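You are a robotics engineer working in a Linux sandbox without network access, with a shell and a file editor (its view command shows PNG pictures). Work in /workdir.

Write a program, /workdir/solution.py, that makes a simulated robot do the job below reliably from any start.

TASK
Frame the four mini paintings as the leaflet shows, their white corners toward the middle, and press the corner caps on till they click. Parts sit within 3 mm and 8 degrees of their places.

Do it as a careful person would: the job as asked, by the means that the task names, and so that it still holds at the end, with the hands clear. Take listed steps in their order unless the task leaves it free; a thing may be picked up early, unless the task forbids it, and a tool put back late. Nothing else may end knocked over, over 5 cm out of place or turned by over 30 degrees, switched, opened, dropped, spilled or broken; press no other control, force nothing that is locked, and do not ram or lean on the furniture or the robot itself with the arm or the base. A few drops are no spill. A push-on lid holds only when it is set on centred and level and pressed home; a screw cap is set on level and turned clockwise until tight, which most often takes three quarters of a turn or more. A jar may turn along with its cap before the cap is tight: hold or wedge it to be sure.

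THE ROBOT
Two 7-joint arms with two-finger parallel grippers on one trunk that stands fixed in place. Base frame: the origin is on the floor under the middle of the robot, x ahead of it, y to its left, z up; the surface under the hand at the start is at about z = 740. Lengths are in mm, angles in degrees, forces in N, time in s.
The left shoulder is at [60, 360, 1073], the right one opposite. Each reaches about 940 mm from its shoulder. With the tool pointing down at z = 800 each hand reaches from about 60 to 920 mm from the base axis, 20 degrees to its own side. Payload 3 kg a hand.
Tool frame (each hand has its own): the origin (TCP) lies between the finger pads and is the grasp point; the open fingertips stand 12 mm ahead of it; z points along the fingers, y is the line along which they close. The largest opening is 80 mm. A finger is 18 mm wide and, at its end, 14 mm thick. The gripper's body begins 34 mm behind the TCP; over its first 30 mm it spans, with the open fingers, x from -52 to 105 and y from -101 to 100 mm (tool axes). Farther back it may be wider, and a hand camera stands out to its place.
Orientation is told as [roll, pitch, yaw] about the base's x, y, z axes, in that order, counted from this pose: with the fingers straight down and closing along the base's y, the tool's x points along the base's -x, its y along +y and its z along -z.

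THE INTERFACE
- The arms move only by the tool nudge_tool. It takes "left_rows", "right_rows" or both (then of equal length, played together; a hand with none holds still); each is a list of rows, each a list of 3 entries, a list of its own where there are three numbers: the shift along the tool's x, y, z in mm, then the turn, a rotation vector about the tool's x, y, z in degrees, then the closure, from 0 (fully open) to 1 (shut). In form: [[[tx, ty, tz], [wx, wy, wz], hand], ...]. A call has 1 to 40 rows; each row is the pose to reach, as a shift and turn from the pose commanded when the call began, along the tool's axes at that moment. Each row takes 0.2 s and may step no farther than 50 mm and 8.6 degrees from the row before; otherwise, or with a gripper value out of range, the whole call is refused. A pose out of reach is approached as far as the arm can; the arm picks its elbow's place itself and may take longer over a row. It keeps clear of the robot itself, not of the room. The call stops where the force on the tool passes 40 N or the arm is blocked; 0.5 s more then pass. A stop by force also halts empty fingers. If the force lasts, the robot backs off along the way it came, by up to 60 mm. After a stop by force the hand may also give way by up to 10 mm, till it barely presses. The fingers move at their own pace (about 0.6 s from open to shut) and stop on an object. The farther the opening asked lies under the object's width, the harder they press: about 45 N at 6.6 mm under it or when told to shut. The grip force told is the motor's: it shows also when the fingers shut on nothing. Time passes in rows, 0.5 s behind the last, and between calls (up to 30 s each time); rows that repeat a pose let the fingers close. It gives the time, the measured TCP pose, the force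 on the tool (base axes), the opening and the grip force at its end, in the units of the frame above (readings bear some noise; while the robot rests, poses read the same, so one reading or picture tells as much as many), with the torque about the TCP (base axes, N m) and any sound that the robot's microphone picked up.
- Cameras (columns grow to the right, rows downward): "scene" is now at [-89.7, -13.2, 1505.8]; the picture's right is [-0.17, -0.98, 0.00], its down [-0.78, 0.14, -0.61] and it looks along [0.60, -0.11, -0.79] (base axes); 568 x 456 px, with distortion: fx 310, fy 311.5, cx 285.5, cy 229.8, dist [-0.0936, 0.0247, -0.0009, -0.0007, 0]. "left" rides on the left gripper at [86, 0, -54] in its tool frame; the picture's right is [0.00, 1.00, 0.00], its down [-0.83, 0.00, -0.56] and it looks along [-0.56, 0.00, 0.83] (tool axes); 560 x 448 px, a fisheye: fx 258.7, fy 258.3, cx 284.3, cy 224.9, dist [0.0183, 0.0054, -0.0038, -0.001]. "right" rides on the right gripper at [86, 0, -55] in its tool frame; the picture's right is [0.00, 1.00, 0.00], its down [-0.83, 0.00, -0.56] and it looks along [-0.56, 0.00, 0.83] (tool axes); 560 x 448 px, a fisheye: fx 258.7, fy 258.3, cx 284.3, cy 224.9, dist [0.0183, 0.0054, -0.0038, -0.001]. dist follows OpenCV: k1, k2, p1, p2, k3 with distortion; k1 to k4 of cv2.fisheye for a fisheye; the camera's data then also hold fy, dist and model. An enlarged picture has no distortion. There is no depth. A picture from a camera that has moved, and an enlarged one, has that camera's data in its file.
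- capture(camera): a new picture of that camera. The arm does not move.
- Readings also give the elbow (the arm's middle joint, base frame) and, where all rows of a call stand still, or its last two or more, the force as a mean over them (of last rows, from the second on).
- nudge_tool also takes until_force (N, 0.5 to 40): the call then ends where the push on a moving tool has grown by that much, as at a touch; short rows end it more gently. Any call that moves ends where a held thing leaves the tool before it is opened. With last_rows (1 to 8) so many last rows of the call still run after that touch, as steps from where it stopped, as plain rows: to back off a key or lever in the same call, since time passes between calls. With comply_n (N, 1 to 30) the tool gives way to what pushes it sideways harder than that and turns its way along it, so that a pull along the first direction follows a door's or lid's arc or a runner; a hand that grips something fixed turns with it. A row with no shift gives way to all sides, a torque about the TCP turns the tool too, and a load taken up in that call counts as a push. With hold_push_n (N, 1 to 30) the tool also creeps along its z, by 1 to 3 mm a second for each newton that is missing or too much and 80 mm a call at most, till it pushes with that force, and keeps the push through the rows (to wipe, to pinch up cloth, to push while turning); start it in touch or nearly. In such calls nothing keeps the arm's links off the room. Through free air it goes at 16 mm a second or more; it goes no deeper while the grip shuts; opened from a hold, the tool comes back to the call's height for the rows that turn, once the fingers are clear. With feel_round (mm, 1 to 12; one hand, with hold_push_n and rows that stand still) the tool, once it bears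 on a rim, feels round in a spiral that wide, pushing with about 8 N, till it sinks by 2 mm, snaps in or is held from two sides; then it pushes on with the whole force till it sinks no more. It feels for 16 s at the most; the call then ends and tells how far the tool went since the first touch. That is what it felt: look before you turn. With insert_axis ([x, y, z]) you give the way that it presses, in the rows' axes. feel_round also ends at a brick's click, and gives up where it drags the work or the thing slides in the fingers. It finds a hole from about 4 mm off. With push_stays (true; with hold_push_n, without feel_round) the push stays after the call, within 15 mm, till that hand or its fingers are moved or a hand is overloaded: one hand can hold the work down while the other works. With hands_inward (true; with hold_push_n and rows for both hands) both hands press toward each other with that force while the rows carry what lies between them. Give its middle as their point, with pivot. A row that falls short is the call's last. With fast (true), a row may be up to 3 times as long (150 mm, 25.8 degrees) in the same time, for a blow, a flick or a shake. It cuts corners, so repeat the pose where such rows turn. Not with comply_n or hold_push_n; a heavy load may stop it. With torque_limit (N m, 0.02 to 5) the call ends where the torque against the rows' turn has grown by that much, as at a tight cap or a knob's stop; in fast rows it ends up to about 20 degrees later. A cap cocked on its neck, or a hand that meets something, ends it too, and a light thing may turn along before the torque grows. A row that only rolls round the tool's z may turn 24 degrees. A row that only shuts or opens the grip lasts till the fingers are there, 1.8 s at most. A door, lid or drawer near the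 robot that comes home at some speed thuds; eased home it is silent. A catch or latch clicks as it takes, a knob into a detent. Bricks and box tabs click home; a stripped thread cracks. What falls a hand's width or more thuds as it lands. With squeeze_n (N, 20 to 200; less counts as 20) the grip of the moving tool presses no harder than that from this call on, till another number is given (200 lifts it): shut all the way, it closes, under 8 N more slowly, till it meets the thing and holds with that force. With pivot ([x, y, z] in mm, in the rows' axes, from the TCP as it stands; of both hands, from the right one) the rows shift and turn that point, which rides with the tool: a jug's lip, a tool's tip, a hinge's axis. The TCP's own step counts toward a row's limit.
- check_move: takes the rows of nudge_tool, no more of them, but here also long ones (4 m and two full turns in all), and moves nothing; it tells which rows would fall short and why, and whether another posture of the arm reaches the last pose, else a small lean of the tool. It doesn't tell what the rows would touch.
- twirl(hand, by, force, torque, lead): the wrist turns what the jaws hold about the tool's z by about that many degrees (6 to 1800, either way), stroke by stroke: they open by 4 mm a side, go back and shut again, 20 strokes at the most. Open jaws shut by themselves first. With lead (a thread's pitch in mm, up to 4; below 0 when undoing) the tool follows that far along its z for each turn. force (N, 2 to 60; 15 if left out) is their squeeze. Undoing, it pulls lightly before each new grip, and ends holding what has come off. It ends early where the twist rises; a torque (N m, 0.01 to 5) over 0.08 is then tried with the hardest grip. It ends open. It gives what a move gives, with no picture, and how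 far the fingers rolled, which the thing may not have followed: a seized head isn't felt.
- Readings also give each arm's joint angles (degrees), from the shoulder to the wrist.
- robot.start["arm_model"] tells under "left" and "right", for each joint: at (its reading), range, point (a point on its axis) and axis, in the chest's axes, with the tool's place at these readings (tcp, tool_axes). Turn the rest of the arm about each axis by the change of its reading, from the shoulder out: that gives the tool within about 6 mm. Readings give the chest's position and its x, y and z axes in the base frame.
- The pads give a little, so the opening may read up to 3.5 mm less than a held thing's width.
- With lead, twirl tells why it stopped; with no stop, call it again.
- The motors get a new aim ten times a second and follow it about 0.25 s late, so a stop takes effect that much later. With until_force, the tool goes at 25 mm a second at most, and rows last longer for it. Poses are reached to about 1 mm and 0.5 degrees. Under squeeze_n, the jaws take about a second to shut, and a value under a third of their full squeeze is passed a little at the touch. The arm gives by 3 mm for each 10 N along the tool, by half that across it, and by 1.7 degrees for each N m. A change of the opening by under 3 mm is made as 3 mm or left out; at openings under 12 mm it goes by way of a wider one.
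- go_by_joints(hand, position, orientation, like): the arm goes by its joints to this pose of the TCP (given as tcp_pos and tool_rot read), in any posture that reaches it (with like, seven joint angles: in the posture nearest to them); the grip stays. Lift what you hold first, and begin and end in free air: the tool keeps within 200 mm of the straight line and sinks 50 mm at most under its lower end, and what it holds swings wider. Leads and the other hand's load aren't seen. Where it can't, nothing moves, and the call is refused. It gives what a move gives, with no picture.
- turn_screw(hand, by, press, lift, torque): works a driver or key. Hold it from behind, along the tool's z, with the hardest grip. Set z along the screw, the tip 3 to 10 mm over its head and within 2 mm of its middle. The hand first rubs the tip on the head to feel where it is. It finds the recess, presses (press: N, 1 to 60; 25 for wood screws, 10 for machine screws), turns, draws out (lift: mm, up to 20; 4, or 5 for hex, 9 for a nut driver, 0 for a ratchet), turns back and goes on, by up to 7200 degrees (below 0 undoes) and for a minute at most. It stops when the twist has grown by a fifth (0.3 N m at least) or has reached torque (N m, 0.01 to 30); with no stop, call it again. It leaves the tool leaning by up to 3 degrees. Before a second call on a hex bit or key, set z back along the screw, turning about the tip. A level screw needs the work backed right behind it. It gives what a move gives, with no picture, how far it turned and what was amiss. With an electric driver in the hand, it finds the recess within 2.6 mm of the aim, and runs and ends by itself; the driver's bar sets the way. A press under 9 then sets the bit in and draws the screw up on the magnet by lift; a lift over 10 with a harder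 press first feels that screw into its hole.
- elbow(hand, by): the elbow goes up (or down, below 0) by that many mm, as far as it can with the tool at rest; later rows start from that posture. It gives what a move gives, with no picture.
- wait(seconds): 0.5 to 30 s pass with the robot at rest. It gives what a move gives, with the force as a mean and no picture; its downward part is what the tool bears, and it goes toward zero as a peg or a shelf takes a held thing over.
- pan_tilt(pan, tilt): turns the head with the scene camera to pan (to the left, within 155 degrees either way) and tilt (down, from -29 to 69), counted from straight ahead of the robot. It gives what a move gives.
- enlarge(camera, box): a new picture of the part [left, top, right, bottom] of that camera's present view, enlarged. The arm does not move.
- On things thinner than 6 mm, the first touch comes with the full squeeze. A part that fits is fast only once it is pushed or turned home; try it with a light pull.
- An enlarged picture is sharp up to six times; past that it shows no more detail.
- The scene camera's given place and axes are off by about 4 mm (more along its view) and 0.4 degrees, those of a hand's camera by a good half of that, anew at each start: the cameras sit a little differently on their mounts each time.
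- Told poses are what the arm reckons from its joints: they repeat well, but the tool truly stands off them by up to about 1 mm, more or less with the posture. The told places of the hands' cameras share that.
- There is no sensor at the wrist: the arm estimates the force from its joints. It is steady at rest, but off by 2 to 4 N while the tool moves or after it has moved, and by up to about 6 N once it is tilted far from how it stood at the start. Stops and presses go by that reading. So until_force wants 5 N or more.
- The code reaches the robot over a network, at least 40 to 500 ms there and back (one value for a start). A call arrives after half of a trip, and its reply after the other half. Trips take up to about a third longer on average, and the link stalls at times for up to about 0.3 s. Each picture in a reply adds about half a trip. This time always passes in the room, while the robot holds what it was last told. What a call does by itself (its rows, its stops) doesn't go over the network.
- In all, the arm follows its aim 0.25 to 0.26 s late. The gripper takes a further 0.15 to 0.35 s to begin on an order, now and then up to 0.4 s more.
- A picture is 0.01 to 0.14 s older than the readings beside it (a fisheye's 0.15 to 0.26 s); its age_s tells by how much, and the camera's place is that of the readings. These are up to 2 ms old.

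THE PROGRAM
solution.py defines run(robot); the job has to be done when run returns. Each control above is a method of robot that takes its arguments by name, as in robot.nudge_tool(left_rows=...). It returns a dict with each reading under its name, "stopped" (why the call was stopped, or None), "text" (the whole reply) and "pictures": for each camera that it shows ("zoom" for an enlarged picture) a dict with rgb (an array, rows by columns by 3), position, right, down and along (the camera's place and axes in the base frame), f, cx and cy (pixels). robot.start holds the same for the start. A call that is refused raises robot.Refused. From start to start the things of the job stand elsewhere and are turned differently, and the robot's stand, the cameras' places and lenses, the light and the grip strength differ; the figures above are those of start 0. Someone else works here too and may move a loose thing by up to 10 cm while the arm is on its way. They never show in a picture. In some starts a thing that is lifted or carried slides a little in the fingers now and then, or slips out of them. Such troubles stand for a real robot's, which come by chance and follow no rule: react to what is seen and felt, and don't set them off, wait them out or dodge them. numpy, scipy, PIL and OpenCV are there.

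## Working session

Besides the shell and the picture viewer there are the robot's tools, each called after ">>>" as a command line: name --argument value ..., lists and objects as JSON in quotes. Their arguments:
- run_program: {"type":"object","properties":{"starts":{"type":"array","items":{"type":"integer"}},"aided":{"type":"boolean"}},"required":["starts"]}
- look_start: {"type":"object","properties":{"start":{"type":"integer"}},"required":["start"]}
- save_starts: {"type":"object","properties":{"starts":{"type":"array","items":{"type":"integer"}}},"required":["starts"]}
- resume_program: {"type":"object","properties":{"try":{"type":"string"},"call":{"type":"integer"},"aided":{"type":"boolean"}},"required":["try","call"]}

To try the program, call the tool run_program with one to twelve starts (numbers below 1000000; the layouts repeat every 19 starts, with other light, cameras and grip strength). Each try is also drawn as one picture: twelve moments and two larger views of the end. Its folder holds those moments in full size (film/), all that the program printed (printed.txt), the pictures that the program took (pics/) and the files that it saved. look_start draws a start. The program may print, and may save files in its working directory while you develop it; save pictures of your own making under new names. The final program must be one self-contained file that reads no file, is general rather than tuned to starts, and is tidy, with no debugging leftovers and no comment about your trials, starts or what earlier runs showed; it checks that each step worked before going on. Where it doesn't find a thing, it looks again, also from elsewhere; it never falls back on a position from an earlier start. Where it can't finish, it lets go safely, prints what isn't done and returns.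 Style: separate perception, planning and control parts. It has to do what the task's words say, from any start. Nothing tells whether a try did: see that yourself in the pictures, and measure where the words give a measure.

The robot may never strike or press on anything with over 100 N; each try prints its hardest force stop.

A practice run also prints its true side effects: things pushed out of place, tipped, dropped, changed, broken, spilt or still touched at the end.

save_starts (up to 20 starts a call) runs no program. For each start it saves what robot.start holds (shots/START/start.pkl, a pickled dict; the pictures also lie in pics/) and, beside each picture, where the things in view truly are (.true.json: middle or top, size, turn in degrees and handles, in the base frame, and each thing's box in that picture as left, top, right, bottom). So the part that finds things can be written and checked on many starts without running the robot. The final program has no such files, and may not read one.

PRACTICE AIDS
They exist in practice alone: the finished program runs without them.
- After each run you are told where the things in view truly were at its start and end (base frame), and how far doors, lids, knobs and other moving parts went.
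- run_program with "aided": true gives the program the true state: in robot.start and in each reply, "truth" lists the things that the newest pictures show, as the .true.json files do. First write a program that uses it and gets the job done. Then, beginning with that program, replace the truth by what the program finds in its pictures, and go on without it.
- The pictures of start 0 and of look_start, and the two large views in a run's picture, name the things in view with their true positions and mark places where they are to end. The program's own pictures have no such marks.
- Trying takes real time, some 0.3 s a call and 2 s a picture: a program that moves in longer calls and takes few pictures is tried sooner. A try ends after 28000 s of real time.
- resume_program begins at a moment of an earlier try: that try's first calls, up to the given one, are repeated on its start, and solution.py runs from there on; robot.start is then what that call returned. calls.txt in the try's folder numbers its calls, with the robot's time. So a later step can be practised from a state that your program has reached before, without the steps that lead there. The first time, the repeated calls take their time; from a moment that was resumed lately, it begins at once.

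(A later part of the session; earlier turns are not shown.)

```bash
cd /workdir && cat src/f_find.py
```

```text
# ======================================================================================
# Perception: finding the board, the leaflet and the parts
# ======================================================================================

TABLE_HEIGHT = 740.0
SEARCH_STEP = 4.0
OUTWARD = (-EX, EX, -EY, EY)
# The ranges of log(red / green) and log(green / blue), measured against the bare work board.
TINTS = {'teal': ((-9, -0.18), (-0.12, 0.25)), 'pink': ((0.33, 9), (-9, -0.2)), 'blue': ((-0.8, 0.02), (-9, -0.2)),
         'gold': ((0.08, 0.5), (0.62, 9)), 'dark wood': ((0.24, 0.46), (0.2, 0.7)),
         'pale wood': ((0.12, 0.32), (0.18, 0.6)), 'neutral': ((-0.1, 0.11), (-0.12, 0.16))}
WARM_TINTS = ('gold', 'pale wood', 'dark wood')


def chroma(colours):
    logs = np.log(colours + 0.03)
    return logs[..., :2] - logs[..., 1:]


def likeness(colours, tint):
    """From 0 to 1, how much balanced colours look like the tint."""
    low, high = np.transpose(TINTS[tint])
    ratios = chroma(colours)
    return np.clip(0.5 + np.minimum(ratios - low, high - ratios).min(-1) / 0.05, 0, 1)


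def board_grey(picture, board):
    """The colour of the bare work board in a picture."""
    points = apply(board, grid(np.arange(-165, 140, 8), [*range(-350, -130, 8), *range(134, 351, 8)], [0]))
    colours = picture.sample(picture.project(points[picture.shows(points)])[0])
    middle = np.zeros(2)
    for radius in (0.3, 0.15, 0.08, 0.08):
        plain = np.linalg.norm(chroma(colours) - middle, axis=1) < radius
        middle = np.median(chroma(colours[plain]), axis=0)
    return np.median(colours[plain], axis=0)


def find_board_roughly(picture):
    """The likeliest pose of the board in an overview, as a cool slab with a dark panel, and its score."""
    step = 5.0
    xs, ys = np.arange(150, 1000, step), np.arange(-750, 750, step)
    logs = np.log(picture.colours(grid(xs, ys, [TABLE_HEIGHT + 20])) + 0.04).reshape(len(xs), len(ys), 3)
    warmth, light = logs[..., 0] - logs[..., 2], logs.mean(2)
    offsets = np.arange(-430, 431, step)

    def mean(image, mask):
        return cv2.filter2D(image.astype(np.float32), -1, (mask / mask.sum()).astype(np.float32))

    found = []
    for yaw in range(-60, 61, 4):
        x, y, _ = np.moveaxis((grid(offsets, offsets, [0]) @ rot(EZ * yaw)).reshape(len(offsets), -1, 3), -1, 0)
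        off_panel = np.maximum(np.abs(x) - 94, np.abs(y) - 114)
        off_board = np.maximum(np.abs(x - BOARD_SPAN[0].mean()) - 160, np.abs(y) - 360)
        dark = mean(light, (off_panel > 11) & (off_panel < 41)) - mean(light, off_panel < -4)
        cool = mean(warmth, (off_board > 5) & (off_board < 30)) - mean(warmth, (off_board < 0) & (off_panel > 11))
        score = np.maximum(dark, 0) * np.maximum(cool, 0)
        i, j = np.unravel_index(np.argmax(score), score.shape)
        found.append((pose(rot(EZ * yaw), (xs[i], ys[j], TABLE_HEIGHT + BOARD_THICKNESS)), score[i, j]))
    return max(found, key=lambda entry: entry[1])


def register(pictures, board, occluders):
    """The board's level pose near board. Each picture's camera is corrected so that it sees the board just there."""
    board = fit(BOARD, board, pictures, (15, 15, 0.5, 0.01, 0.01, 3), (25, 15, 8, 4, 2), occluders)
    for picture in pictures:
        seen = fit(BOARD, board, [picture], (2, 2, 2, 0.25, 0.25, 0.25), (4, 2.5, 1.5, 1), occluders)
        picture.correct(board @ inverse(seen))
    return board


def over_views(pictures, points, rate, occluders=Boxes(), floor=0.3):
    """For each row of points, the mean of rate(picture, rows) over those that the pictures show, near ones counting most."""
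    total, amount = np.zeros((2, len(points)))
    for picture in pictures:
        middles = points.mean(1)
        distance = np.linalg.norm(middles - picture.eye, axis=1)
        rows = np.nonzero((distance < 520) & picture.shows(middles, occluders))[0]
        for chunk in np.array_split(rows, len(rows) // 8000 + 1) if len(rows) else ():
            values, weights = rate(picture, chunk)
            weights = weights * picture.project(points[chunk])[1] * (350 / distance[chunk, None]) ** 3
            total[chunk] += (values * weights).mean(1)
            amount[chunk] += weights.mean(1)
    return total / np.maximum(amount, floor)


def tint_score(pictures, points, tint, occluders=Boxes()):
    """For each row of points, how much of it the pictures show in the tint."""
    return over_views(pictures, points, lambda picture, rows: (likeness(picture.colours(points[rows]), tint), 1.0),
                      occluders)


def edge_score(pictures, shape, frames, occluders):
    """For each pose of the shape, roughly how much of its outline the pictures show."""
    pick = np.linspace(0, len(shape.points) - 1, 64).astype(int)
    points = apply_each(frames, shape.points[pick])

    def rate(picture, rows):
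        rotations = frames[rows, :3, :3]
        way = unit(np.einsum('ni,nij->nj', picture.eye - frames[rows, :3, 3], rotations))
        facing = np.einsum('pkj,nj->npk', shape.normals[pick], way).max(2) > 0.1
        return picture.edges(points[rows], shape.tangents[pick] @ rotations.transpose(0, 2, 1)), facing

    return over_views(pictures, points, rate, occluders, floor=0.2)


def hole_score(pictures, shape, frames, occluders):
    """For each pose of the shape, how dark the pictures are where its holes should show."""
    points = apply_each(frames, shape.holes[:, :3])

    def rate(picture, rows):
        upward = np.sum(unit(picture.eye - frames[rows, :3, 3]) * frames[rows, :3, 2], axis=1)
        return picture.dark_spots(points[rows]), upward[:, None] * shape.holes[:, 3] > 0.25

    return over_views(pictures, points, rate, occluders, floor=0.1)


def find_leaflet(pictures, board):
    """The pose of the middle of the leaflet's lower edge, or None."""
    xs, ys = np.arange(150, 380, 4), np.arange(-600, 601, 4)
    points = apply(board, grid(xs, ys, [-BOARD_THICKNESS]))[:, None]
    paper = (tint_score(pictures, points, 'neutral') - tint_score(pictures, points, 'pale wood')).reshape(len(xs), -1)
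    along = np.linspace(-200, 200, 30)
    inside = np.vstack([grid([7], along, [0]), grid([12, 18, 24], [-202, -196, 196, 202], [0])])
    outside = np.vstack([grid([-7], along, [0]), grid([-2, 4, 10], [-232, -224, 224, 232], [0])])
    frames = poses(rot(np.arange(-24, 25, 2)[:, None] * EZ)[:, None],
                   grid(np.arange(156, 320, 4), np.arange(-320, 321, 8), [-BOARD_THICKNESS]))

    def mean(marks):
        cells = np.rint((apply_each(frames, marks)[..., :2] - (xs[0], ys[0])) / 4).astype(int)
        return paper[tuple(np.moveaxis(np.clip(cells, 0, np.array(paper.shape) - 1), -1, 0))].mean(1)

    scores = mean(inside) - mean(outside)
    if scores.max() < 0.6:
        return None
    screens = board_boxes().moved(board)
    return fit(leaflet_shape(), board @ frames[np.argmax(scores)], pictures, (3, 5, 4, 0.01, 0.05, 1.5), (6, 4, 3, 2), screens)


def off_board(spots):
    """How far spots in the board's frame lie outside each of its four edges."""
    return np.stack([BOARD_SPAN[0, 0] - spots[..., 0], spots[..., 0] - BOARD_SPAN[0, 1],
                     BOARD_SPAN[1, 0] - spots[..., 1], spots[..., 1] - BOARD_SPAN[1, 1]], axis=-1)


def off_board_direction(board, frame):
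    """The outward direction at the edge of the board that a pose is nearest to, or farthest beyond."""
    return board[:3, :3] @ OUTWARD[np.argmax(off_board(apply(inverse(board), frame[:3, 3])))]


def resting_poses(kind, spots, step):
    """The poses, in the board's frame, in which a part can rest over the spots: flat, or leaning on the board's edge."""
    yaws = rot(np.arange(0, 180, 3 if kind.slender else 7.5)[:, None] * EZ)
    sides = [np.eye(3), rot(90 * EX), rot(-90 * EX), rot(180 * EX)][:4 if kind.slender else 2]
    outside = off_board(spots)
    floor = np.where(outside.max(1) > 0, -BOARD_THICKNESS, 0.0)
    found = [poses((yaws @ side)[:, None], np.column_stack([spots[:, :2], floor + np.abs(side[2]) @ kind.half]))
             for side in sides]
    for edge, outward in enumerate(OUTWARD):
        near = spots[(outside.argmax(1) == edge) & (outside[:, edge] > -step)]
        overhang = off_board(near)[:, edge]
        reach = np.abs(outward @ yaws)[:, :2] @ kind.half[:2]
        slope = np.arange(BOARD_THICKNESS + 3, 2 * kind.half[0], 4.0)
        lean = np.arcsin(BOARD_THICKNESS / slope)
        needed = (slope - reach[:, None]) * np.cos(lean) + kind.half[2] * np.sin(lean)
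        i, j, k = np.nonzero((np.abs(overhang[:, None, None] - needed) < step / 2) & (slope < 2 * reach[:, None] + 4))
        if len(i):
            middles = near[i] + (needed[j, k] - overhang[i])[:, None] * outward
            middles[:, 2] = reach[j] * np.sin(lean[k]) + kind.half[2] * np.cos(lean[k]) - BOARD_THICKNESS
            found.append(poses(rot(np.degrees(lean[k])[:, None] * np.cross(EZ, outward)) @ yaws[j], middles))
    return np.concatenate(found)


def lies_flat(frame):
    return np.abs(frame[2, :3]).max() > np.cos(np.radians(2.5))


def at_rest(kind, frame, board):
    """The pose in which a part comes to rest on the board when it is let go at frame."""
    side = np.argmax(np.abs(frame[2, :3]))
    rotation = swing(frame[:3, side] * np.sign(frame[2, side]), EZ) @ frame[:3, :3]
    return pose(rotation, (*frame[:2, 3], board[2, 3] + kind.half[side]))


def nearest_views(pictures, point):
    shown = [picture for picture in pictures if picture.shows(point[None])[0]]
    return sorted(shown, key=lambda picture: np.linalg.norm(picture.eye - point))[:3]


def inner_points(kind):
    """Points well inside a part."""
    if kind.slender:
        return grid(np.linspace(-0.78, 0.78, 9), [0], [0]) * kind.half
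    return grid([-0.7, 0, 0.7], [-0.55, 0.55], [0]) * kind.half


def judge(kind, frame, pictures, occluders):
    """A part at frame, scored by how well its edges, colour, holes and ends show in the pictures."""
    def tinted(points, *others):
        return tint_score(pictures, apply(frame, points)[:, None], kind.tint, sum(others, occluders))

    score = support(kind.shape, frame, pictures, occluders)[0] * tinted(inner_points(kind)).mean() ** 0.5
    if len(kind.shape.holes):
        score *= 0.6 + 0.4 * hole_score(pictures, kind.shape, frame[None], occluders)[0]
    if kind.slender:
        ends = grid([-1, 1], [0], [0]) * kind.half + kind.solids.frames[0, :3, 3]
        score *= (0.6 + 0.4 * tinted(ends * (0.95, 1, 1)).min()) * (1.0 if tilt(frame) < 120 else 0.75)
        score *= 1.0 - 0.4 * tinted(ends * (1.1, 1, 1), kind.solids.moved(frame).grown(2)).max()
    return Part(kind, frame, score)


def refine(kind, frame, pictures, occluders, reaches=(4, 2.5, 1.5, 1)):
    """The part near frame that fits the pictures best."""
    spread = (4, 4, 0.7, 0.3, 0.3, 6) if lies_flat(frame) else (4, 4, 3, 5, 5, 6)
    return judge(kind, fit(kind.shape, frame, pictures, spread, reaches, occluders), pictures, occluders)


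def search(kind, pictures, board, spots, occluders, tries):
    """Likely parts of a kind over the spots (in the board's frame) that rest on the board or the table."""
    spots = spots + EZ * np.where(spots[:, 2:] < -1, 15.0, 9.0)
    spots = spots[tint_score(pictures, apply(board, spots)[:, None], kind.tint, occluders) > 0.45]
    frames = board @ resting_poses(kind, spots, SEARCH_STEP)
    if kind is SPACER:
        frames = frames[hole_score(pictures, kind.shape, frames, occluders) > 0.25]
    points = inner_points(kind)
    frames = frames[tint_score(pictures, apply_each(frames, points[[0, -1]]), kind.tint) > 0.35]
    colour = tint_score(pictures, apply_each(frames, points), kind.tint, occluders)
    best = np.argsort(-colour)[:min(40000, np.sum(colour > 0.5))]
    frames = frames[best]
    scores = colour[best] * edge_score(pictures, kind.shape, frames, occluders) * (1 - tilt(frames) / 900)
    ends = apply_each(frames, grid([-1, 1], [0], [0]) * kind.half)
    found = []
    while len(found) < tries and scores.max(initial=0) > 0.15:
        best = np.argmax(scores)
        found.append(refine(kind, frames[best], nearest_views(pictures, frames[best, :3, 3]), occluders))
        moved = np.minimum(*[np.linalg.norm(ends - pair, axis=2).max(1) for pair in (ends[best], ends[best, ::-1])])
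        alike = frames[:, :3, 2] @ frames[best, :3, 2] > 0.95
        scores = scores * np.where(moved < 0.7 * kind.half[0], np.where(alike & (moved < 9), 0.0, 0.85), 1.0)
    return found


def search_caps(pictures, board, spots, occluders):
    """Small golden blobs over the spots, as upright caps."""
    ring = rot(np.arange(0, 360, 45)[:, None] * EZ) @ EX
    frames = board @ poses(np.eye(3), spots + EZ * CAP.half[2])
    inside = tint_score(pictures, apply_each(frames, 4.5 * ring), 'gold', occluders)
    frames, inside = frames[inside > 0.25], inside[inside > 0.25]
    scores = inside - 1.5 * tint_score(pictures, apply_each(frames, 17 * ring), 'gold', occluders)
    found = []
    while scores.max(initial=0) > 0.15:
        best = np.argmax(scores)
        distance = np.linalg.norm(frames[:, :2, 3] - frames[best, :2, 3], axis=1)
        weights = np.maximum(scores - 0.6 * scores[best], 0) * (distance < 9)
        frame = frames[best].copy()
        frame[:2, 3] = weights @ frames[:, :2, 3] / weights.sum()
        found.append(Part(CAP, frame, 0.7 * scores[best]))
        scores[distance < 14] = 0
    return found


class Trace:
    """Where a picture shows a kind's tint that no known thing explains (1), and where it shows another (-1).

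    It is a chart of the board's plane round some spots. Its points are given in the board's frame.
    """

    def __init__(self, kind, picture, board, known, spots):
        self.eye = apply(inverse(board), picture.eye)
        self.low, high = spots[:, :2].min(0) - 90, spots[:, :2].max(0) + 90
        self.cell = (high - self.low).max() / 260
        xs, ys = (np.arange(self.low[k], high[k], self.cell) for k in (0, 1))
        cells = grid(xs, ys, [0])
        points = apply(board, cells)
        values = picture.shows(points) * (2 * likeness(picture.colours(points), kind.tint) - 1)
        covered = solids_of(known).hide(picture.eye, points)
        values[covered] = np.maximum(values[covered], -0.4)
        if kind.tint in WARM_TINTS:
            warm = solids_of([part for part in known if part.kind.tint in WARM_TINTS]).grown(1.5)
            rows = np.nonzero(values > 0)[0]
            values[rows] *= ~(warm + fittings_boxes().moved(board)).hide(picture.eye, points[rows])
            values[rows] *= off_board(cells[rows]).max(1) < -2
        self.values = np.pad(cv2.GaussianBlur(values.reshape(len(xs), -1), (0, 0), 3 / self.cell), 1)

    def at(self, points):
        """The trace along the rays through points."""
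        rays = points - self.eye
        charted = self.eye[:2] + rays[..., :2] * self.eye[2] / np.maximum(-rays[..., 2:], 1)
        cells = np.clip(np.rint((charted - self.low) / self.cell).astype(int) + 1, 0, np.array(self.values.shape) - 1)
< truncated lines 290-345 >
...nd(judge(kind, frame, views, occluders))
        others = np.linalg.norm(extents - extents[0], axis=1) > 5
        frames, extents = frames[others], extents[others]
    return found


def whiteness(kind, frame, pictures, occluders):
    """How white a painting's white corner shows if it is at frame; a third where no picture shows that face."""
    points = apply(frame, kind.white_corner * np.array([[1, 1, 1], [0.88, 1, 1], [1, 0.82, 1], [1.08, 1.1, 1]]))
    facing = [picture for picture in pictures if unit(picture.eye - points[0]) @ frame[:3, 2] > 0.2]

    def rate(picture, rows):
        colours = picture.colours(points[rows, None])
        return likeness(colours, 'neutral') * np.clip((colours.mean(-1) - 0.8) / 0.5, 0, 1), 1.0

    shown = any(picture.shows(points, occluders).any() for picture in facing)
    return over_views(facing, points[:, None], rate, occluders).mean() if shown else 0.3


def oriented(part, pictures, board, occluders, before=None):
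    """The part with its top side settled, which its outline leaves open. In doubt it is as it was seen before.

    A painting tells it by its white corner. A spacer is taken to have its top up or, having tipped off the board,
    away from the board.
    """
    def likelihood(frame):
        kept = before is not None and apart(frame, before)[1] < 90
        if part.kind.white_corner:
            return whiteness(part.kind, frame, pictures, occluders) + 0.25 * kept
        return frame[:3, 2] @ (EZ + 0.3 * off_board_direction(board, frame)) + 1.6 * kept

    if part.kind.white_corner or part.kind is SPACER:
        part.frame = max((part.frame @ turn(axis, 180) for axis in (np.zeros(3), EX, EY, EZ)), key=likelihood)
    return part


def with_best(found, candidates, scene):
    """The parts found, and the best of the candidates as far as the scene lacks them and has room for them."""
    found = list(found)
    for part in sorted(candidates, key=scene.belief, reverse=True):
        needed = sum(other.kind is part.kind for other in found) < scene.missing().count(part.kind)
        if needed and part.score > 0.2 and not part.solids.grown(-3).touching(solids_of(scene.parts + found)).any():
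            found.append(part)
    return found


def find_parts(pictures, scene, spots):
    """The parts that the scene lacks which the pictures show over the spots.

    Those that are not plainly seen lying about the panel are also looked for on top of things.
    """
    board, wanted, found = scene.board, scene.missing() if len(spots) else [], []
    plain = spots[(spots[:, 2] < 1) & ((np.abs(spots[:, 0] - 4) > 112) | (np.abs(spots[:, 1]) > 126))]
    for group in (PAINTINGS, [LONG_RAIL, SHORT_RAIL], [SPACER], [CAP]):
        occluders, candidates = scene.screens() + solids_of(found), []
        for kind in group:
            if kind in wanted and len(plain):
                candidates += (search_caps(pictures, board, plain, occluders) if kind is CAP else
                               search(kind, pictures, board, plain, occluders, 5 + 5 * wanted.count(kind)))
        found = with_best(found, candidates, scene)
    sure = [part for part in found if scene.belief(part) > (0.3 if part.kind is CAP else 0.5)]
    occluders, candidates = scene.screens() + solids_of(sure), [part for part in found if part not in sure]
    for kind in KINDS:
        if sum(part.kind is kind for part in sure) < wanted.count(kind):
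            candidates += [Part(kind, part.frame, 0.85 * part.score)
                           for part in search_fallen(kind, pictures, board, scene.parts + sure, spots, occluders)]
    found = with_best(sure, candidates, scene)
    return [oriented(part, pictures, board, scene.screens() + solids_of([other for other in found if other is not part]))
            for part in found]


# ======================================================================================
# Perception: close looks at a single part
# ======================================================================================

def clear_score(kind):
    """The score from which a close look counts as showing a part."""
    return 0.33 if kind is CAP else 0.55


def close_score(kind, frame, pictures, occluders):
    """From 0 to 1, how well close pictures bear out a part at frame. Flat faces may glare, so only their edges count."""
    edges = support(kind.shape, frame, pictures, occluders)[0]
    if kind is CAP:
        colour = tint_score(pictures, apply(frame, inner_points(kind))[:, None], kind.tint).mean()
        return edges * min(1.0, 0.3 + 1.5 * colour) * cap_end_score(frame, pictures, occluders)
    return edges * min(1.0, 0.3 + 1.6 * weakest_side(kind, frame, pictures, occluders))


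def weakest_side(kind, frame, pictures, occluders):
    """How well the pictures bear out the edges at the worst of a part's ends and sides; 0.6 for one out of view."""
    matches = [Match(kind.shape, frame, picture, occluders, 1.0) for picture in pictures]
    points, tangents, agreement = map(np.concatenate, zip(*[(m.local, m.tangents, m.agreement(frame)) for m in matches]))
    sides = [(side * points[:, axis] > 0.75 * kind.half[axis]) & (np.abs(tangents[:, axis]) < 0.7)
             for axis in (0, 1) for side in (-1, 1)]
    return min((agreement[side].sum() + 1.2) / (side.sum() + 2) for side in sides)


def cap_end_score(frame, pictures, occluders):
    """How well it agrees with the pictures that a cap at frame has its dark hole in its base and none in its top."""
    ring = rot(np.outer(np.arange(0, 360, 30), EZ)) @ EX
    scores = [1.0]
    for picture, end in itertools.product(pictures, (-1, 1)):
        middle = apply(frame, end * CAP.half[2] * EZ)
        if end * unit(picture.eye - middle) @ frame[:3, 2] > 0.25 and picture.shows(middle[None], occluders)[0]:
            inner, outer = (np.median(picture.colours(middle + radius * ring @ frame[:3, :3].T).mean(1))
                            for radius in (1.8, 4.8))
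            hollow = np.clip(np.log((outer + 0.02) / (inner + 0.02)) / 0.5 - 0.3, 0, 1)
            scores.append(1 - 0.3 * (hollow if end > 0 else 1 - hollow))
    return min(scores)


def guesses(part, pictures, scene):
    """Poses to start from in a close look at a part: it may lie on another side than it seemed from afar."""
    if part.kind is CAP:
        spots = scene.floor_under(apply(inverse(scene.board), part.frame[:3, 3]) + grid(*[np.arange(-16, 17, 2)] * 2, [0]), part)
        blobs = [blob.frame for blob in search_caps(pictures[-1:], scene.board, spots, scene.screens(part))[:2]]
        sides = [np.eye(4), turn(EX, 180)] + [shift(z=0.75) @ turn(EZ, yaw) @ turn(EY, 90) for yaw in range(0, 360, 20)]
        return [part.frame] + [blob @ side for blob in blobs for side in sides]
    if part.kind.slender:
        frames = [part.frame @ turn(EX, angle) for angle in range(0, 360, 90)]
        heights = [part.kind.half[1 + np.argmax(np.abs(frame[2, 1:3]))] for frame in frames]
        return [raised(frame, height - heights[0]) for frame, height in zip(frames, heights)]
    return [part.frame] + [shift(*step) @ part.frame for step in 6 * np.array([EX, -EX, EY, -EY])]


def examine(part, pictures, scene):
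    """A loose part as close pictures show it, scored by the last of them."""
    occluders = scene.screens(part)

    def settled(frame, reaches):
        spread = (3, 3, 1.5, 0.3, 0.3, 8) if lies_flat(frame) else (3, 3, 3, 5, 5, 6)
        frame = fit(part.kind.shape, frame, pictures, spread, reaches, occluders)
        return Part(part.kind, frame, close_score(part.kind, frame, pictures, occluders))

    found = sorted((settled(frame, (4, 2, 1)) for frame in guesses(part, pictures, scene)),
                   key=lambda guess: -guess.score)
    best = max((settled(guess.frame, (1.5, 0.8, 0.5)) for guess in found[:3]), key=lambda guess: guess.score)
    best.score = close_score(part.kind, best.frame, pictures[-1:], occluders)
    return oriented(best, pictures, scene.board, occluders, part.frame)


def measure_grip(kind, tool, grip, pictures):
    """The tool's pose in the frame of the part between its jaws, which may have slid, and how clearly that shows."""
    def settled(frame, spread, reaches):
        frame = fit(kind.shape, frame, pictures, spread, reaches, basis=tool[:3, :3])
        return frame, support(kind.shape, frame, pictures)[0]

    held = inverse(grip)
    found = [settled(tool @ held, (2, 0.3, 1, 0.6, 1.5, 0.6), (3, 2, 1, 0.6))]
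    if found[0][1] < 0.5:
        for along, down, angle in grid([-8, 0, 8], [-5, 0, 5], [-12, 0, 12]):
            slid = tool @ shift(along, 0, down) @ turn(EY, angle) @ held
            found.append(settled(slid, (4, 0.3, 3, 0.6, 6, 0.6), (5, 3, 1.5, 0.6)))
    frame, score = max(found, key=lambda entry: entry[1] + 0.05 * (entry is found[0]))
    return inverse(frame) @ tool, score


def find_post(tip, pictures, occluders):
    """The pose of a post's top near tip, and how clearly it shows."""
    frames = [fit(POST_TIP, shift(*step) @ tip, pictures, (1, 1, 0.1, 0.01, 0.01, 0.01), (0.9, 0.5, 0.3), occluders)
              for step in grid(*[np.linspace(-2.4, 2.4, 5)] * 2, [0])]
    return max(((frame, support(POST_TIP, frame, pictures, occluders)[0]) for frame in frames), key=lambda pair: pair[1])


def find_seated(part, target, pictures, scene):
    """A part that should sit at target, as the pictures show it."""
    kind, occluders = part.kind, scene.screens(part)
    sideways = 0.5 if kind is CAP else 1.5
    frames = [fit(kind.shape, raised(target, height), pictures, (sideways, sideways, 3, 3, 3, 2), (3, 2, 1, 0.6), occluders)
              for height in (0, 4, 9)]
    found = [Part(kind, frame, support(kind.shape, frame, pictures, occluders)[0]) for frame in frames]
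    return oriented(max(found, key=lambda seen: seen.score + 0.05 * (seen is found[0])), pictures, scene.board, occluders, target)


class Scene:
    """What is known of the table: the board, the leaflet (in the board's frame) and the parts."""

    SIDES = Boxes.spanning((-900, 900, -900, 900, -60, -BOARD_THICKNESS), (-400, 600, -900, -650, -60, 900),
                           (-220, 600, 545, 900, -60, 45))

    def __init__(self, board):
        self.board = self.surveyed_board = board
        self.leaflet = Boxes.spanning((160, 400, -450, 450, -20, 270))
        self.parts, self.refuted = [], []

    def move_board(self, board, surveyed=False):
        """Take the board to be at another pose, and all that lies about along with it.

        Single pictures only adjust the pose; they start from the surveyed one, so that their errors do not add up.
        """
        if surveyed:
            self.surveyed_board = board
        for part in self.parts:
            if not part.held:
                part.frame = board @ inverse(self.board) @ part.frame
        self.board = board

    def lying(self, without=None):
        return solids_of([part for part in self.parts if part is not without and not part.held])

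    def fixed(self):
        """The board and what has been fitted on it."""
        return board_boxes().moved(self.board) + solids_of([part for part in self.parts if part.place is not None])

    def obstacles(self, without=None):
        return (board_boxes() + self.SIDES + self.leaflet.grown(1)).moved(self.board) + self.lying(without)

    def screens(self, without=None):
        """What may hide a part from a camera."""
        return ((board_boxes(3.0) + self.leaflet).moved(self.board) + self.lying(without)).grown(-0.3)

    def overhang(self, part):
        """How far a part's middle lies outside the board."""
        return off_board(apply(inverse(self.board), part.frame[:3, 3])).max()

    def free_places(self, kind):
        return [place for place in kind.places if not any(part.place is place for part in self.parts)]

    def loose(self, kinds):
        return [part for part in self.parts if part.kind in kinds and part.place is None]

    def step(self):
        """The kinds of part that the leaflet asks for next; none when the frame is done."""
        return next((kinds for kinds in STEPS if any(self.free_places(kind) for kind in kinds)), [])

    def in_the_way(self, part):
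        """Whether a part lies on the panel or on another part, or is a cap that the frame would shut in behind it."""
        if part.kind is CAP and off_board(apply(inverse(self.board), part.frame[:3, 3]))[1] > -6:
            return True
        lower = [other for other in self.parts if other.frame[2, 3] < part.frame[2, 3] - 4]
        panel = Boxes.spanning((-98, 98, -118, 118, 0, PANEL_TOP)).moved(self.board)
        return part.solids.moved(shift(z=-3)).touching(panel + solids_of(lower)).any()

    def due(self):
        """The loose parts to deal with now: first those in the way, then those of the present step."""
        return [part for part in self.loose(KINDS) if part.setbacks < 5 and self.in_the_way(part)] or self.loose(self.step())

    def place_under(self, part):
        """A free place of the present step that a loose part already sits on or over, with its pose there; or None."""
        for place in self.free_places(part.kind) if part.kind in self.step() else ():
            for target in self.board @ place @ np.array(part.kind.symmetries):
                offsets = apply(part.frame, part.kind.box.corners()) - apply(target, part.kind.box.corners())
                if np.abs(offsets[:, :2]).max() < 3.5 and offsets[:, 2].max() < part.kind.lead - 2:
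                    return place, target
        return None

    def missing(self):
        """One entry for each part that is not known to be anywhere."""
        return [kind for kind in KINDS for _ in range(len(kind.places) - sum(part.kind is kind for part in self.parts))]

    def refute(self, part):
        self.parts.remove(part)
        self.refuted.append(part)

    def belief(self, part):
        """The score of a find, but lower for a weak one where a close look has shown no such part."""
        refuted = sum(other.kind is part.kind and apart(other.frame, part.frame)[0] < 12 for other in self.refuted)
        return part.score * (1.0 if part.score > 0.55 else 0.5 ** refuted)

    def floor_under(self, spots, without=None):
        """The spots (in the board's frame), each set on the table or on whatever else is highest there."""
        solids = board_boxes() + self.lying(without).moved(inverse(self.board))
        low, drop = spots * (1, 1, 0) - BOARD_THICKNESS * EZ, 150 * EZ
        return low + np.outer(1 - solids.free_share(low + drop, low), drop)

    def spots(self, near=None, radius=140.0):
        """Points in the board's frame on which parts may lie: all, or those near a point of the room."""
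        spots = grid(np.arange(-215, 260, SEARCH_STEP), np.arange(-520, 521, SEARCH_STEP), [0])
        if near is not None:
            spots = spots[np.linalg.norm((apply(self.board, spots) - near)[:, :2], axis=1) < radius]
        return self.floor_under(spots)
```

```bash
cd /workdir && cat src/h_control.py && cat dev/dbg.py && cat dev/drop.py && cat dev/lg.py && cat dev/lib4.py && ls
```

```text
# ======================================================================================
# Control: the hands
# ======================================================================================

class Setback(Exception):
    """A step went otherwise than planned. The job then looks again and tries anew."""


@dataclass
class Load:
    """A part between the jaws, with the tool's pose in the part's frame."""

    part: Part
    grip: np.ndarray
    width: float
    tries: int = 0


class Hand:
    """One arm with its gripper and its camera. pose is where the tool is, aim where it was last told to be."""

    def __init__(self, robot, side):
        self.robot, self.side = robot, side
        self.outward = 1 if side == 'left' else -1
        self.kinematics = Kinematics(robot.start, side)
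        self.reach = Reach(self.kinematics)
        self.load, self.parked, self.opening, self.clicks = None, False, 80.0, 0
        self.read(robot.start)
        self.aim = self.pose
        self.lens = robot.start['pictures'][side]
        self.mount = self.told_mount = inverse(self.pose) @ told_frame(self.lens)
        self.grey, self.pad_pictures = np.full(3, 100.0), []

    def read(self, reply):
        angles = Rotation.from_euler('xyz', reply[f'{self.side}_tool_rot'], degrees=True)
        self.pose = pose(angles.as_matrix() @ TOOL_DOWN, reply[f'{self.side}_tcp_pos'])
        self.gap = reply[f'{self.side}_finger_gap']
        self.joints = np.array(reply[f'{self.side}_joint angles'])
        self.clicks += any(line.startswith('heard') and ('snap' in line or 'click' in line)
                           for line in reply['text'].splitlines())
        if self.load:
            self.load.part.frame = self.pose @ inverse(self.load.grip)

    def body(self):
        """The hand and its load, in the tool's frame."""
        if self.load:
            return HAND + finger_boxes(self.gap) + self.load.part.kind.box.moved(inverse(self.load.grip))
        return HAND + finger_boxes(*sorted((self.gap, self.opening)))

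    def holds_load(self):
        return -4 < self.gap - self.load.width < 2.5

    def check_load(self):
        if self.load and not self.holds_load():
            raise Setback('the part has slipped')

    def rows(self, path):
        rows, before = [], np.zeros(3)
        for step in inverse(self.aim) @ np.array(path):
            short = rotvec(step)
            before = min(short, short - 360 * unit(short), key=lambda vector: np.linalg.norm(vector - before))
            rows.append([step[:3, 3].tolist(), before.tolist(), 1 - self.opening / 80])
        return {f'{self.side}_rows': rows}

    def can_follow(self, path):
        try:
            return 'every row is in reach' in self.robot.check_move(**self.rows(path))['text']
        except self.robot.Refused:
            return False

    def play(self, path, **options):
        """One call of nudge_tool. Returns why it was stopped, or None."""
        reply = self.robot.nudge_tool(**self.rows(path), **options)
        self.read(reply)
        distance, angle = apart(self.pose, path[-1])
        arrived = not reply['stopped'] and 'hold_push_n' not in options and distance < 1.2 and angle < 1
        self.aim = mixed(path[-1], self.pose, 0.4) if arrived else self.pose
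        self.parked = False
        return reply['stopped']

    def go(self, *path, pace=45.0):
        """Go through the poses of a free path."""
        steps = dense([self.aim, *path], pace) + [path[-1]]
        for rows in (steps[first:first + 32] for first in range(0, len(steps), 32)):
            stopped = self.play(rows)
            if not stopped and 3 < apart(self.pose, rows[-1])[0] < 15:
                stopped = self.play(dense([self.aim, rows[-1]], pace) + rows[-1:])
            self.check_load()
            distance, angle = apart(self.pose, rows[-1])
            if stopped or distance > 6 or angle > 3:
                self.reach.failed.append(path[-1])
                raise Setback(stopped or 'the arm fell short')

    def align(self, goal):
        """Go to a pose nearby as exactly as the arm can, and let the fingers get to their opening."""
        for _ in range(3):
            self.go(goal, pace=15)
            if max(apart(self.pose, goal)) < 0.4 and (self.load or abs(self.gap - self.opening) < 1):
                break

    def lower(self, goal, force):
        """Go slowly toward a pose until the hand meets that force. Returns how far it stays above the pose."""
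        self.play(dense([self.aim, goal], 2.5)[:40], until_force=force)
        self.check_load()
        return self.pose[2, 3] - goal[2, 3]

    def lean(self, way):
        """Go a few millimetres sideways, until the load meets something."""
        self.play(dense([self.aim, shift(*3.5 * way) @ self.aim], 0.7), until_force=6)

    def rub(self, offsets, force):
        """Go through level offsets from here while bearing down with a force."""
        self.play([shift(*offset) @ self.aim for offset in offsets], hold_push_n=force)

    def feel_round(self, radius):
        """Bear down on what the load rests on and circle until it sinks."""
        self.play([self.aim] * 3, hold_push_n=10, feel_round=radius, insert_axis=(-self.aim[2, :3]).tolist())
        self.check_load()

    def set_opening(self, opening, **options):
        self.opening = float(np.clip(opening, 0, 80))
        self.play([self.aim], **options)

    def grip(self, load):
        """Shut the jaws on a part. Returns whether they came to rest at its width."""
        self.set_opening(0, squeeze_n=45 if load.part.kind.slender else 30)
        if self.gap > load.width + 0.5:
            self.set_opening(0)
        self.load = load
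        load.part.held = self.holds_load()
        if not load.part.held:
            self.load = None
        return load.part.held

    def release(self, opening):
        self.load.part.held, self.load = False, None
        for _ in range(3):
            self.set_opening(opening)
            if self.gap > opening - 1.2:
                break

    def raise_elbow(self):
        """Lift the elbow again if it has swung out to the side."""
        if abs(self.joints[2]) > 35:
            self.read(self.robot.elbow(hand=self.side, by=200))

    def enlarged(self, points):
        whole = Picture(self.lens, self.pose @ self.mount)
        pixels = whole.project(points)[0]
        middle, half = (pixels.min(0) + pixels.max(0)) / 2, np.clip(np.ptp(pixels, axis=0).max() / 2, 40, 150)
        low = np.clip(middle - half, 0, whole.size - 2 * half)
        return self.robot.enlarge(camera=self.side, box=[int(v) for v in (*low, *(low + 2 * half))])['pictures']['zoom']

    def look(self, points=None):
        """A picture from the hand's camera, enlarged to the given points if there are any."""
        shot = self.robot.capture(camera=self.side)['pictures'][self.side] if points is None else self.enlarged(points)
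        blinds = (finger_boxes(self.gap).grown(0.5) + PALM).moved(self.pose)
        return Picture(shot, self.pose @ self.mount, blinds, self.grey)

    def calibrate(self):
        """Work out where the camera truly sits, from how it has seen the wide open fingers, now and before."""
        for side in (-1, 1):
            pad = Boxes.spanning((-12, 12, *sorted((side * 34, side * 56)), -9, 15)).moved(self.pose)
            self.pad_pictures.append(Picture(self.enlarged(pad.corners()), self.told_mount))
        seen = fit(pads_shape(), np.eye(4), self.pad_pictures, (3, 3, 3, 0.02, 0.02, 0.02), (6, 4, 2, 1, 0.5))
        self.mount = inverse(seen) @ self.told_mount


import pickle,time,os,traceback
np.set_printoptions(suppress=True,linewidth=200,precision=1)
LOG=open('log.txt','w'); G=dict(clock=0,n=0,truth=[],job=None,k=0)
def log(*a):
    print(f"{G['clock']:6.1f} #{G['n']}",*a,file=LOG); LOG.flush()
class Proxy:
    def __init__(s,r): s._r=r; s.start=r.start; s.Refused=r.Refused
    def __getattr__(s,name):
        f=getattr(s._r,name)
        def g(**kw):
            G['n']+=1
            try: o=f(**kw)
            except s.Refused as e: log('REFUSED',name,e); raise
            G['clock']=o.get('clock',G['clock']); G['last']=o
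            if o.get('truth'): G['truth']=o['truth']['things'] if isinstance(o['truth'],dict) else o['truth']
            if name=='check_move' and 'every row is in reach' not in o['text']: log('   check:',o['text'][:300].replace('\n',' | '))
            if name in('elbow','go_by_joints','pan_tilt'): log('   ',name,kw)
            return o
        return g
_play=Hand.play
def play(self,path,**kw):
    r=_play(self,path,**kw); o=G['last']; k=self.side
    extra=[l for l in o['text'].split('\n') if not l.startswith(('left_','right_','chest','head pan','clock','left joints','right joints'))]
    log('     ',k[0],'n',len(path),'to',path[-1][:3,3],'err',(self.pose-path[-1])[:3,3],round(apart(self.pose,path[-1])[1],1),'F',o[k+'_contact_force'],'gap',self.gap,'q',self.joints.round().astype(int),{k:v for k,v in kw.items() if k!='insert_axis'} or '',(r or '').replace('the force on the tool changed by as much as was asked','TOUCH').split('; the commanded')[0],extra or '')
    return r
Hand.play=play
def draw(pic,items,gamma=0.7):
    im=(255*(pic.rgb[...,::-1]/255.)**gamma).astype(np.uint8).copy()
    for it in items:
        m=Match(it[0],it[1],pic,it[2] if len(it)>2 else Boxes(),1.0)
        for uv,a in zip(m.pixels,m.agreement(it[1])):
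            cv2.circle(im,tuple((uv*16).astype(int)),16,(0,255,0) if a>0.4 else (0,0,255),-1,cv2.LINE_AA,4)
    return im
def keep(name,pic,items=()):
    G['k']+=1; n=f"d{G['n']:04d}_{name}.jpg"; cv2.imwrite(n,draw(pic,items)); return n
def dump(name,obj):
    pickle.dump(obj,open(f"p{G['n']:04d}_{name}.pkl",'wb'))
def bare(p): return dict(frame=p.frame,rgb=p.rgb.astype(np.uint8),focal=p.focal,centre=p.centre,model=p.model,dist=p.dist,blinds=(p.blinds.frames,p.blinds.halves),grey=p.grey)
def bx(b): return (b.frames,b.halves)
def where(frame):
    b=inverse(G['job'].scene.board)@frame
    return f'{b[:3,3]} y{heading(frame):.0f} t{tilt(frame):.0f}'
def near_truth(frame):
    T=[t for t in G['truth'] if 'centre' in t]
    if not T: return ''
    t=min(T,key=lambda t:np.linalg.norm(frame[:3,3]-t['centre']))
    return f"| true {t['name']} d{frame[:3,3]-t['centre']} y{t.get('yaw')} t{t.get('tilt')}"
def wrap(owner,name,after=None,before=None):
    f=getattr(owner,name) if not isinstance(owner,dict) else owner[name]
    def g(*a,**k):
        if before: before(*a,**k)
        r=f(*a,**k)
        if after: after(r,*a,**k)
        return r
    if isinstance(owner,dict): owner[name]=g
    else: setattr(owner,name,g)
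def _sb(self,*a):
    Exception.__init__(self,*a); log('SETBACK',*a,[f.name for f in traceback.extract_stack()[-6:-1] if f.name!='g'])
Setback.__init__=_sb
def show_move(m):
    if m is None: return 'NONE'
    h=m.hold
    return f"{m.hand.side[0]} c{m.cost:.1f} p{pitch_of(h.tool):.0f} r{roll_of(h.tool):.0f} w{h.width:.0f}/{h.opening:.0f} g{h.grip[:3,3]} "+('drag' if m.dragged else 'fit' if m.place is not None else 'hand' if m.takeover is not None else 'down')+' '+where(m.target)
def state():
    j=G['job']; sc=j.scene
    return dict(board=sc.board,datum=sc.surveyed_board,leaflet=bx(sc.leaflet),parts=[(p.kind.name,p.frame,p.score,p.place,p.held,p.detours,p.setbacks) for p in sc.parts],
        hands=[dict(pose=h.pose,aim=h.aim,joints=h.joints,gap=h.gap,opening=h.opening,parked=h.parked,mount=h.mount,grey=h.grey,failed=h.reach.failed,load=h.load and (sc.parts.index(h.load.part),h.load.grip,h.load.width,h.load.tries)) for h in j.hands])
M=globals()
wrap(Planner,'first_move',lambda r,s,p:(log('  first',show_move(r)),r is None and dump('noplan',state())))
wrap(Planner,'next_move',lambda r,s,h:log('  next',show_move(r)))
wrap(Job,'fetch',before=lambda s,p:(log('FETCH',p.kind.name,where(p.frame)),dump('state',state())))
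wrap(Job,'survey',lambda r,s,*a:[log('board',s.scene.board[:3,3],round(heading(s.scene.board),2),'mounts',[(inverse(h.told_mount)@h.mount)[:3,3] for h in s.hands])],before=lambda s,*a:log('SURVEY',a))
def _fp(r,pics,sc,spots):
    for p in r: log('  found',p.kind.name,f'{p.score:.2f}',where(p.frame),near_truth(p.frame))
    dump('find',([bare(p) for p in pics],state(),spots)); dump('truth',G['truth'])
wrap(M,'find_parts',_fp)
def _ex(r,part,pics,sc):
    board,occ=sc.board,sc.screens(part)
    log('  examine',f'{r.score:.2f}',where(r.frame),'moved',(r.frame-part.frame)[:3,3],keep('ex',pics[-1],[(r.kind.shape,r.frame,occ)]),near_truth(r.frame))
    dump('ex',(part.kind.name,part.frame,[bare(p) for p in pics],board,bx(occ),G['truth'])); dump('exs',(sc.parts.index(part),state()))
wrap(M,'examine',_ex)
def _mg(r,kind,tool,grip,pics):
    d=inverse(tool)@(tool@inverse(r[0])); d0=inverse(grip)
    log('  grip',f'{r[1]:.2f}','slid',(d-d0)[:3,3],rotvec(d@grip),near_truth(tool@inverse(r[0]))); G['held']=(kind.shape,tool@inverse(r[0])); G['pics']=pics
    dump('grip',(kind.name,tool,grip,[bare(p) for p in pics],G['job'].scene.board,G['truth']))
wrap(M,'measure_grip',_mg)
def _fpo(r,tip,pics,occ): log('  post',f'{r[1]:.2f}',(r[0]-tip)[:3,3],keep('post',pics[-1],[(POST_TIP,r[0],occ)])); G['post']=(POST_TIP,r[0],occ); dump('post',(tip,[bare(p) for p in pics],bx(occ)))
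wrap(M,'find_post',_fpo)
def _sp0(s,h,end): G['b0']=s.scene.board; G['post']=None
def _sp(r,s,h,end):
    b=r@inverse(end); occ=s.scene.lying()+h.load.part.solids
    log('  sight','board',(s.scene.board-G['b0'])[:3,3],'target',(r-G['b0']@end)[:3,3],f"sup {support(BOARD,b,G['pics'],occ)[0]:.2f}",keep('sight',G['pics'][-1],[G['held'],G['post'] or (BOARD,b,occ)]))
wrap(Job,'sight_place',_sp,_sp0)
def _fs(r,part,target,pics,sc):
    kind,occ=part.kind,sc.screens(part)
    log('  seated',f'{r.score:.2f}',(r.frame-target)[:3,3],rotvec(r.frame@inverse(target)),keep('seat',pics[0],[(kind.shape,r.frame,occ)]),near_truth(r.frame))
    dump('seat',(kind.name,target,[bare(p) for p in pics],bx(occ),G['truth']))
wrap(M,'find_seated',_fs)
wrap(Job,'sink',lambda r,s,h,t,*a:log('  sink',r,(h.pose-t)[:3,3]))
wrap(Job,'sink_rail',lambda r,s,h,t,*a:log('  sinkrail',r,(h.pose-t)[:3,3]))
wrap(Job,'drag',before=lambda *a:log('DRAG'))
wrap(Job,'confirm',lambda r,s,h,p,*a:log('PLACED',p.kind.name,where(p.frame)))
wrap(Job,'press_home',before=lambda *a:log('PRESS HOME'))
wrap(Job,'hand_over',before=lambda *a:log('HANDOVER'))
wrap(Job,'set_down',before=lambda *a:log('SETDOWN'))
wrap(Job,'search_near',before=lambda *a:log('SEARCH NEAR'))
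def _b0(s,h,*a): G['b0']=G['job'].scene.board
wrap(Job,'anchor',lambda r,s,p:log('  anchor',(s.scene.board-G['b0'])[:3,3]),_b0)
def run(robot):
    t0=time.process_time()
    job=G['job']=Job(Proxy(robot))
    try: job.do()
    except Exception:
        log('CRASH',traceback.format_exc()); print('CRASH',traceback.format_exc()[-600:])
    log('END cpu',round(time.process_time()-t0))
    txt=open('log.txt').read()
    print('placed',txt.count('PLACED'),'setbacks',txt.count('SETBACK'),'clock',G['clock'])

_play2=Hand.play
DROP=dict(rng=None,p=0.3,armed=None)
_grip=Hand.grip
def grip(self,load):
    r=_grip(self,load)
    if DROP['rng'] is None: DROP['rng']=np.random.default_rng(int(abs(self.lens['f'])*1000+abs(self.robot.start['left_tcp_pos'][0])*10))
    DROP['armed']=DROP['rng'].random() if r and DROP['rng'].random()<DROP['p'] else None
    return r
Hand.grip=grip
def play2(self,path,**kw):
    if self.load and DROP['armed'] is not None and not kw and len(path)>=7 and apart(self.aim,path[-1])[0]>80:
        way=np.array([p[:2,3] for p in path]); far=np.linalg.norm(way-self.aim[:2,3],axis=1)
        k=int(np.argmax(far>=(0.25+0.7*DROP['armed'])*far.max())); DROP['armed']=None; k=max(k-2,0)
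        path=path[:k+3]; rows=self.rows(path)
        for row in rows[self.side+'_rows'][k:]: row[2]=1-min(80,self.load.width+12)/80
        self.read(self.robot.nudge_tool(**rows)); self.aim=self.pose
        log('DROPPED',self.load.part.kind.name,where(self.load.part.frame))
        _play2(self,[self.aim]); return 'S11 the held thing left the tool'
    return _play2(self,path,**kw)
Hand.play=play2
import sys,re,glob
run=sys.argv[1]; f=glob.glob(f'/workdir/runs/{run}*/log.txt')[0]
L=open(f).read().split('\n')
def short(l):
    l=re.sub(r"stopped in row (\d+) \((left|right) hand\): ",r"S\1 ",l)
    l=re.sub(r"; the commanded pose is now the measured one","",l)
    m=re.search(r" \[['\"].*$",l)
    if m and ' n ' in l and 'SETBACK' not in l:
        ex=m.group(0); l=l[:m.start()]
        h=re.findall(r"heard: [^'\"]*",ex); l+=' '+' '.join(h)
    l=re.sub(r"\{'until_force': (\d+)\}",r"uf\1",l); l=re.sub(r" +"," ",l); l=l.replace('[ ','[').replace(' ]',']')
    l=re.sub(r"d\d{4}_\w+\.jpg","",l)
    return l[:int(W)]
W=230
if len(sys.argv)>2 and sys.argv[2].isdigit():
    a,b=int(sys.argv[2]),int(sys.argv[3])
    for l in L:
        m=re.match(r"\s*[\d.]+ #(\d+)",l)
        if m and a<=int(m.group(1))<=b: print(short(l))
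else:
    pat=sys.argv[2] if len(sys.argv)>2 else 'SETBACK|DROPPED|check:|DRAG|HANDOVER|sinkrail F|sink F|SURVEY|SEARCH|PRESS|CRASH|NONE|END|REFUSED|blocked|passed|heard: [^s]'
    for l in L:
        s=short(l)
        if re.search(pat,s): print(s[:170])
exec(open('/workdir/dev/lib3.py').read())
import glob
BY={k.name:k for k in KINDS}
def pic_of(d):
    p=Picture.__new__(Picture); p.__dict__.update(d); p.rgb=d['rgb'].astype(np.float32); p.size=np.array(p.rgb.shape[1::-1]); p.blinds=Boxes(*d['blinds']); p._blurred={}; return p
def ld(run,n,name): return pickle.load(open(glob.glob(f'/workdir/runs/{run}*/p{n:04d}_{name}.pkl')[0],'rb'))
def ortho(pic,frame,xs,ys,z,res=0.05):
    X,Y=np.meshgrid(np.arange(xs[0],xs[1],res),np.arange(ys[1],ys[0],-res))
    P=apply(frame,np.stack([X,Y,np.full_like(X,z)],-1)); uv=pic.project(P)[0].astype(np.float32)
    im=cv2.remap(pic.rgb,uv,None,cv2.INTER_CUBIC); im=(255*(np.clip(im,0,255)[...,::-1]/255.)**0.7).astype(np.uint8).copy()
    for x in range(int(xs[0])+1,int(xs[1])):
        u=int((x-xs[0])/res); cv2.line(im,(u,0),(u,14 if x%5==0 else 6),(0,0,255))
        if x%5==0: cv2.putText(im,str(x),(u-10,28),0,0.4,(0,0,255))
    for y in range(int(ys[0])+1,int(ys[1])):
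        v=int((ys[1]-y)/res); cv2.line(im,(0,v),(14 if y%5==0 else 6,v),(0,0,255))
        if y%5==0: cv2.putText(im,str(y),(16,v+4),0,0.4,(0,0,255))
    return im
def job_of(st,n=0):
    job=Job.__new__(Job); job.hands=[Hand(Fake(n),k) for k in ('left','right')]; sc=job.scene=Scene(st['board']); job.planner=Planner(sc,job.hands)
    sc.leaflet=Boxes(*st['leaflet']); sc.surveyed_board=st.get('datum',st['board'])
    for name,fr,score,place,held,det,sb in st['parts']:
        k=BY[name]; sc.parts.append(Part(k,fr,score,None if place is None else [p for p in k.places if np.allclose(p,place)][0],held,det,sb))
    for h,d in zip(job.hands,st['hands']):
        h.reach.failed=d.pop('failed'); l=d.pop('load'); h.__dict__.update(d)
        if l: h.load=Load(sc.parts[l[0]],*l[1:])
    return job
all_truth.txt
build.sh
data
dev
pics
runs
shots
solution.py
src
src_v1
src_v2
src_v3
start0
v
```

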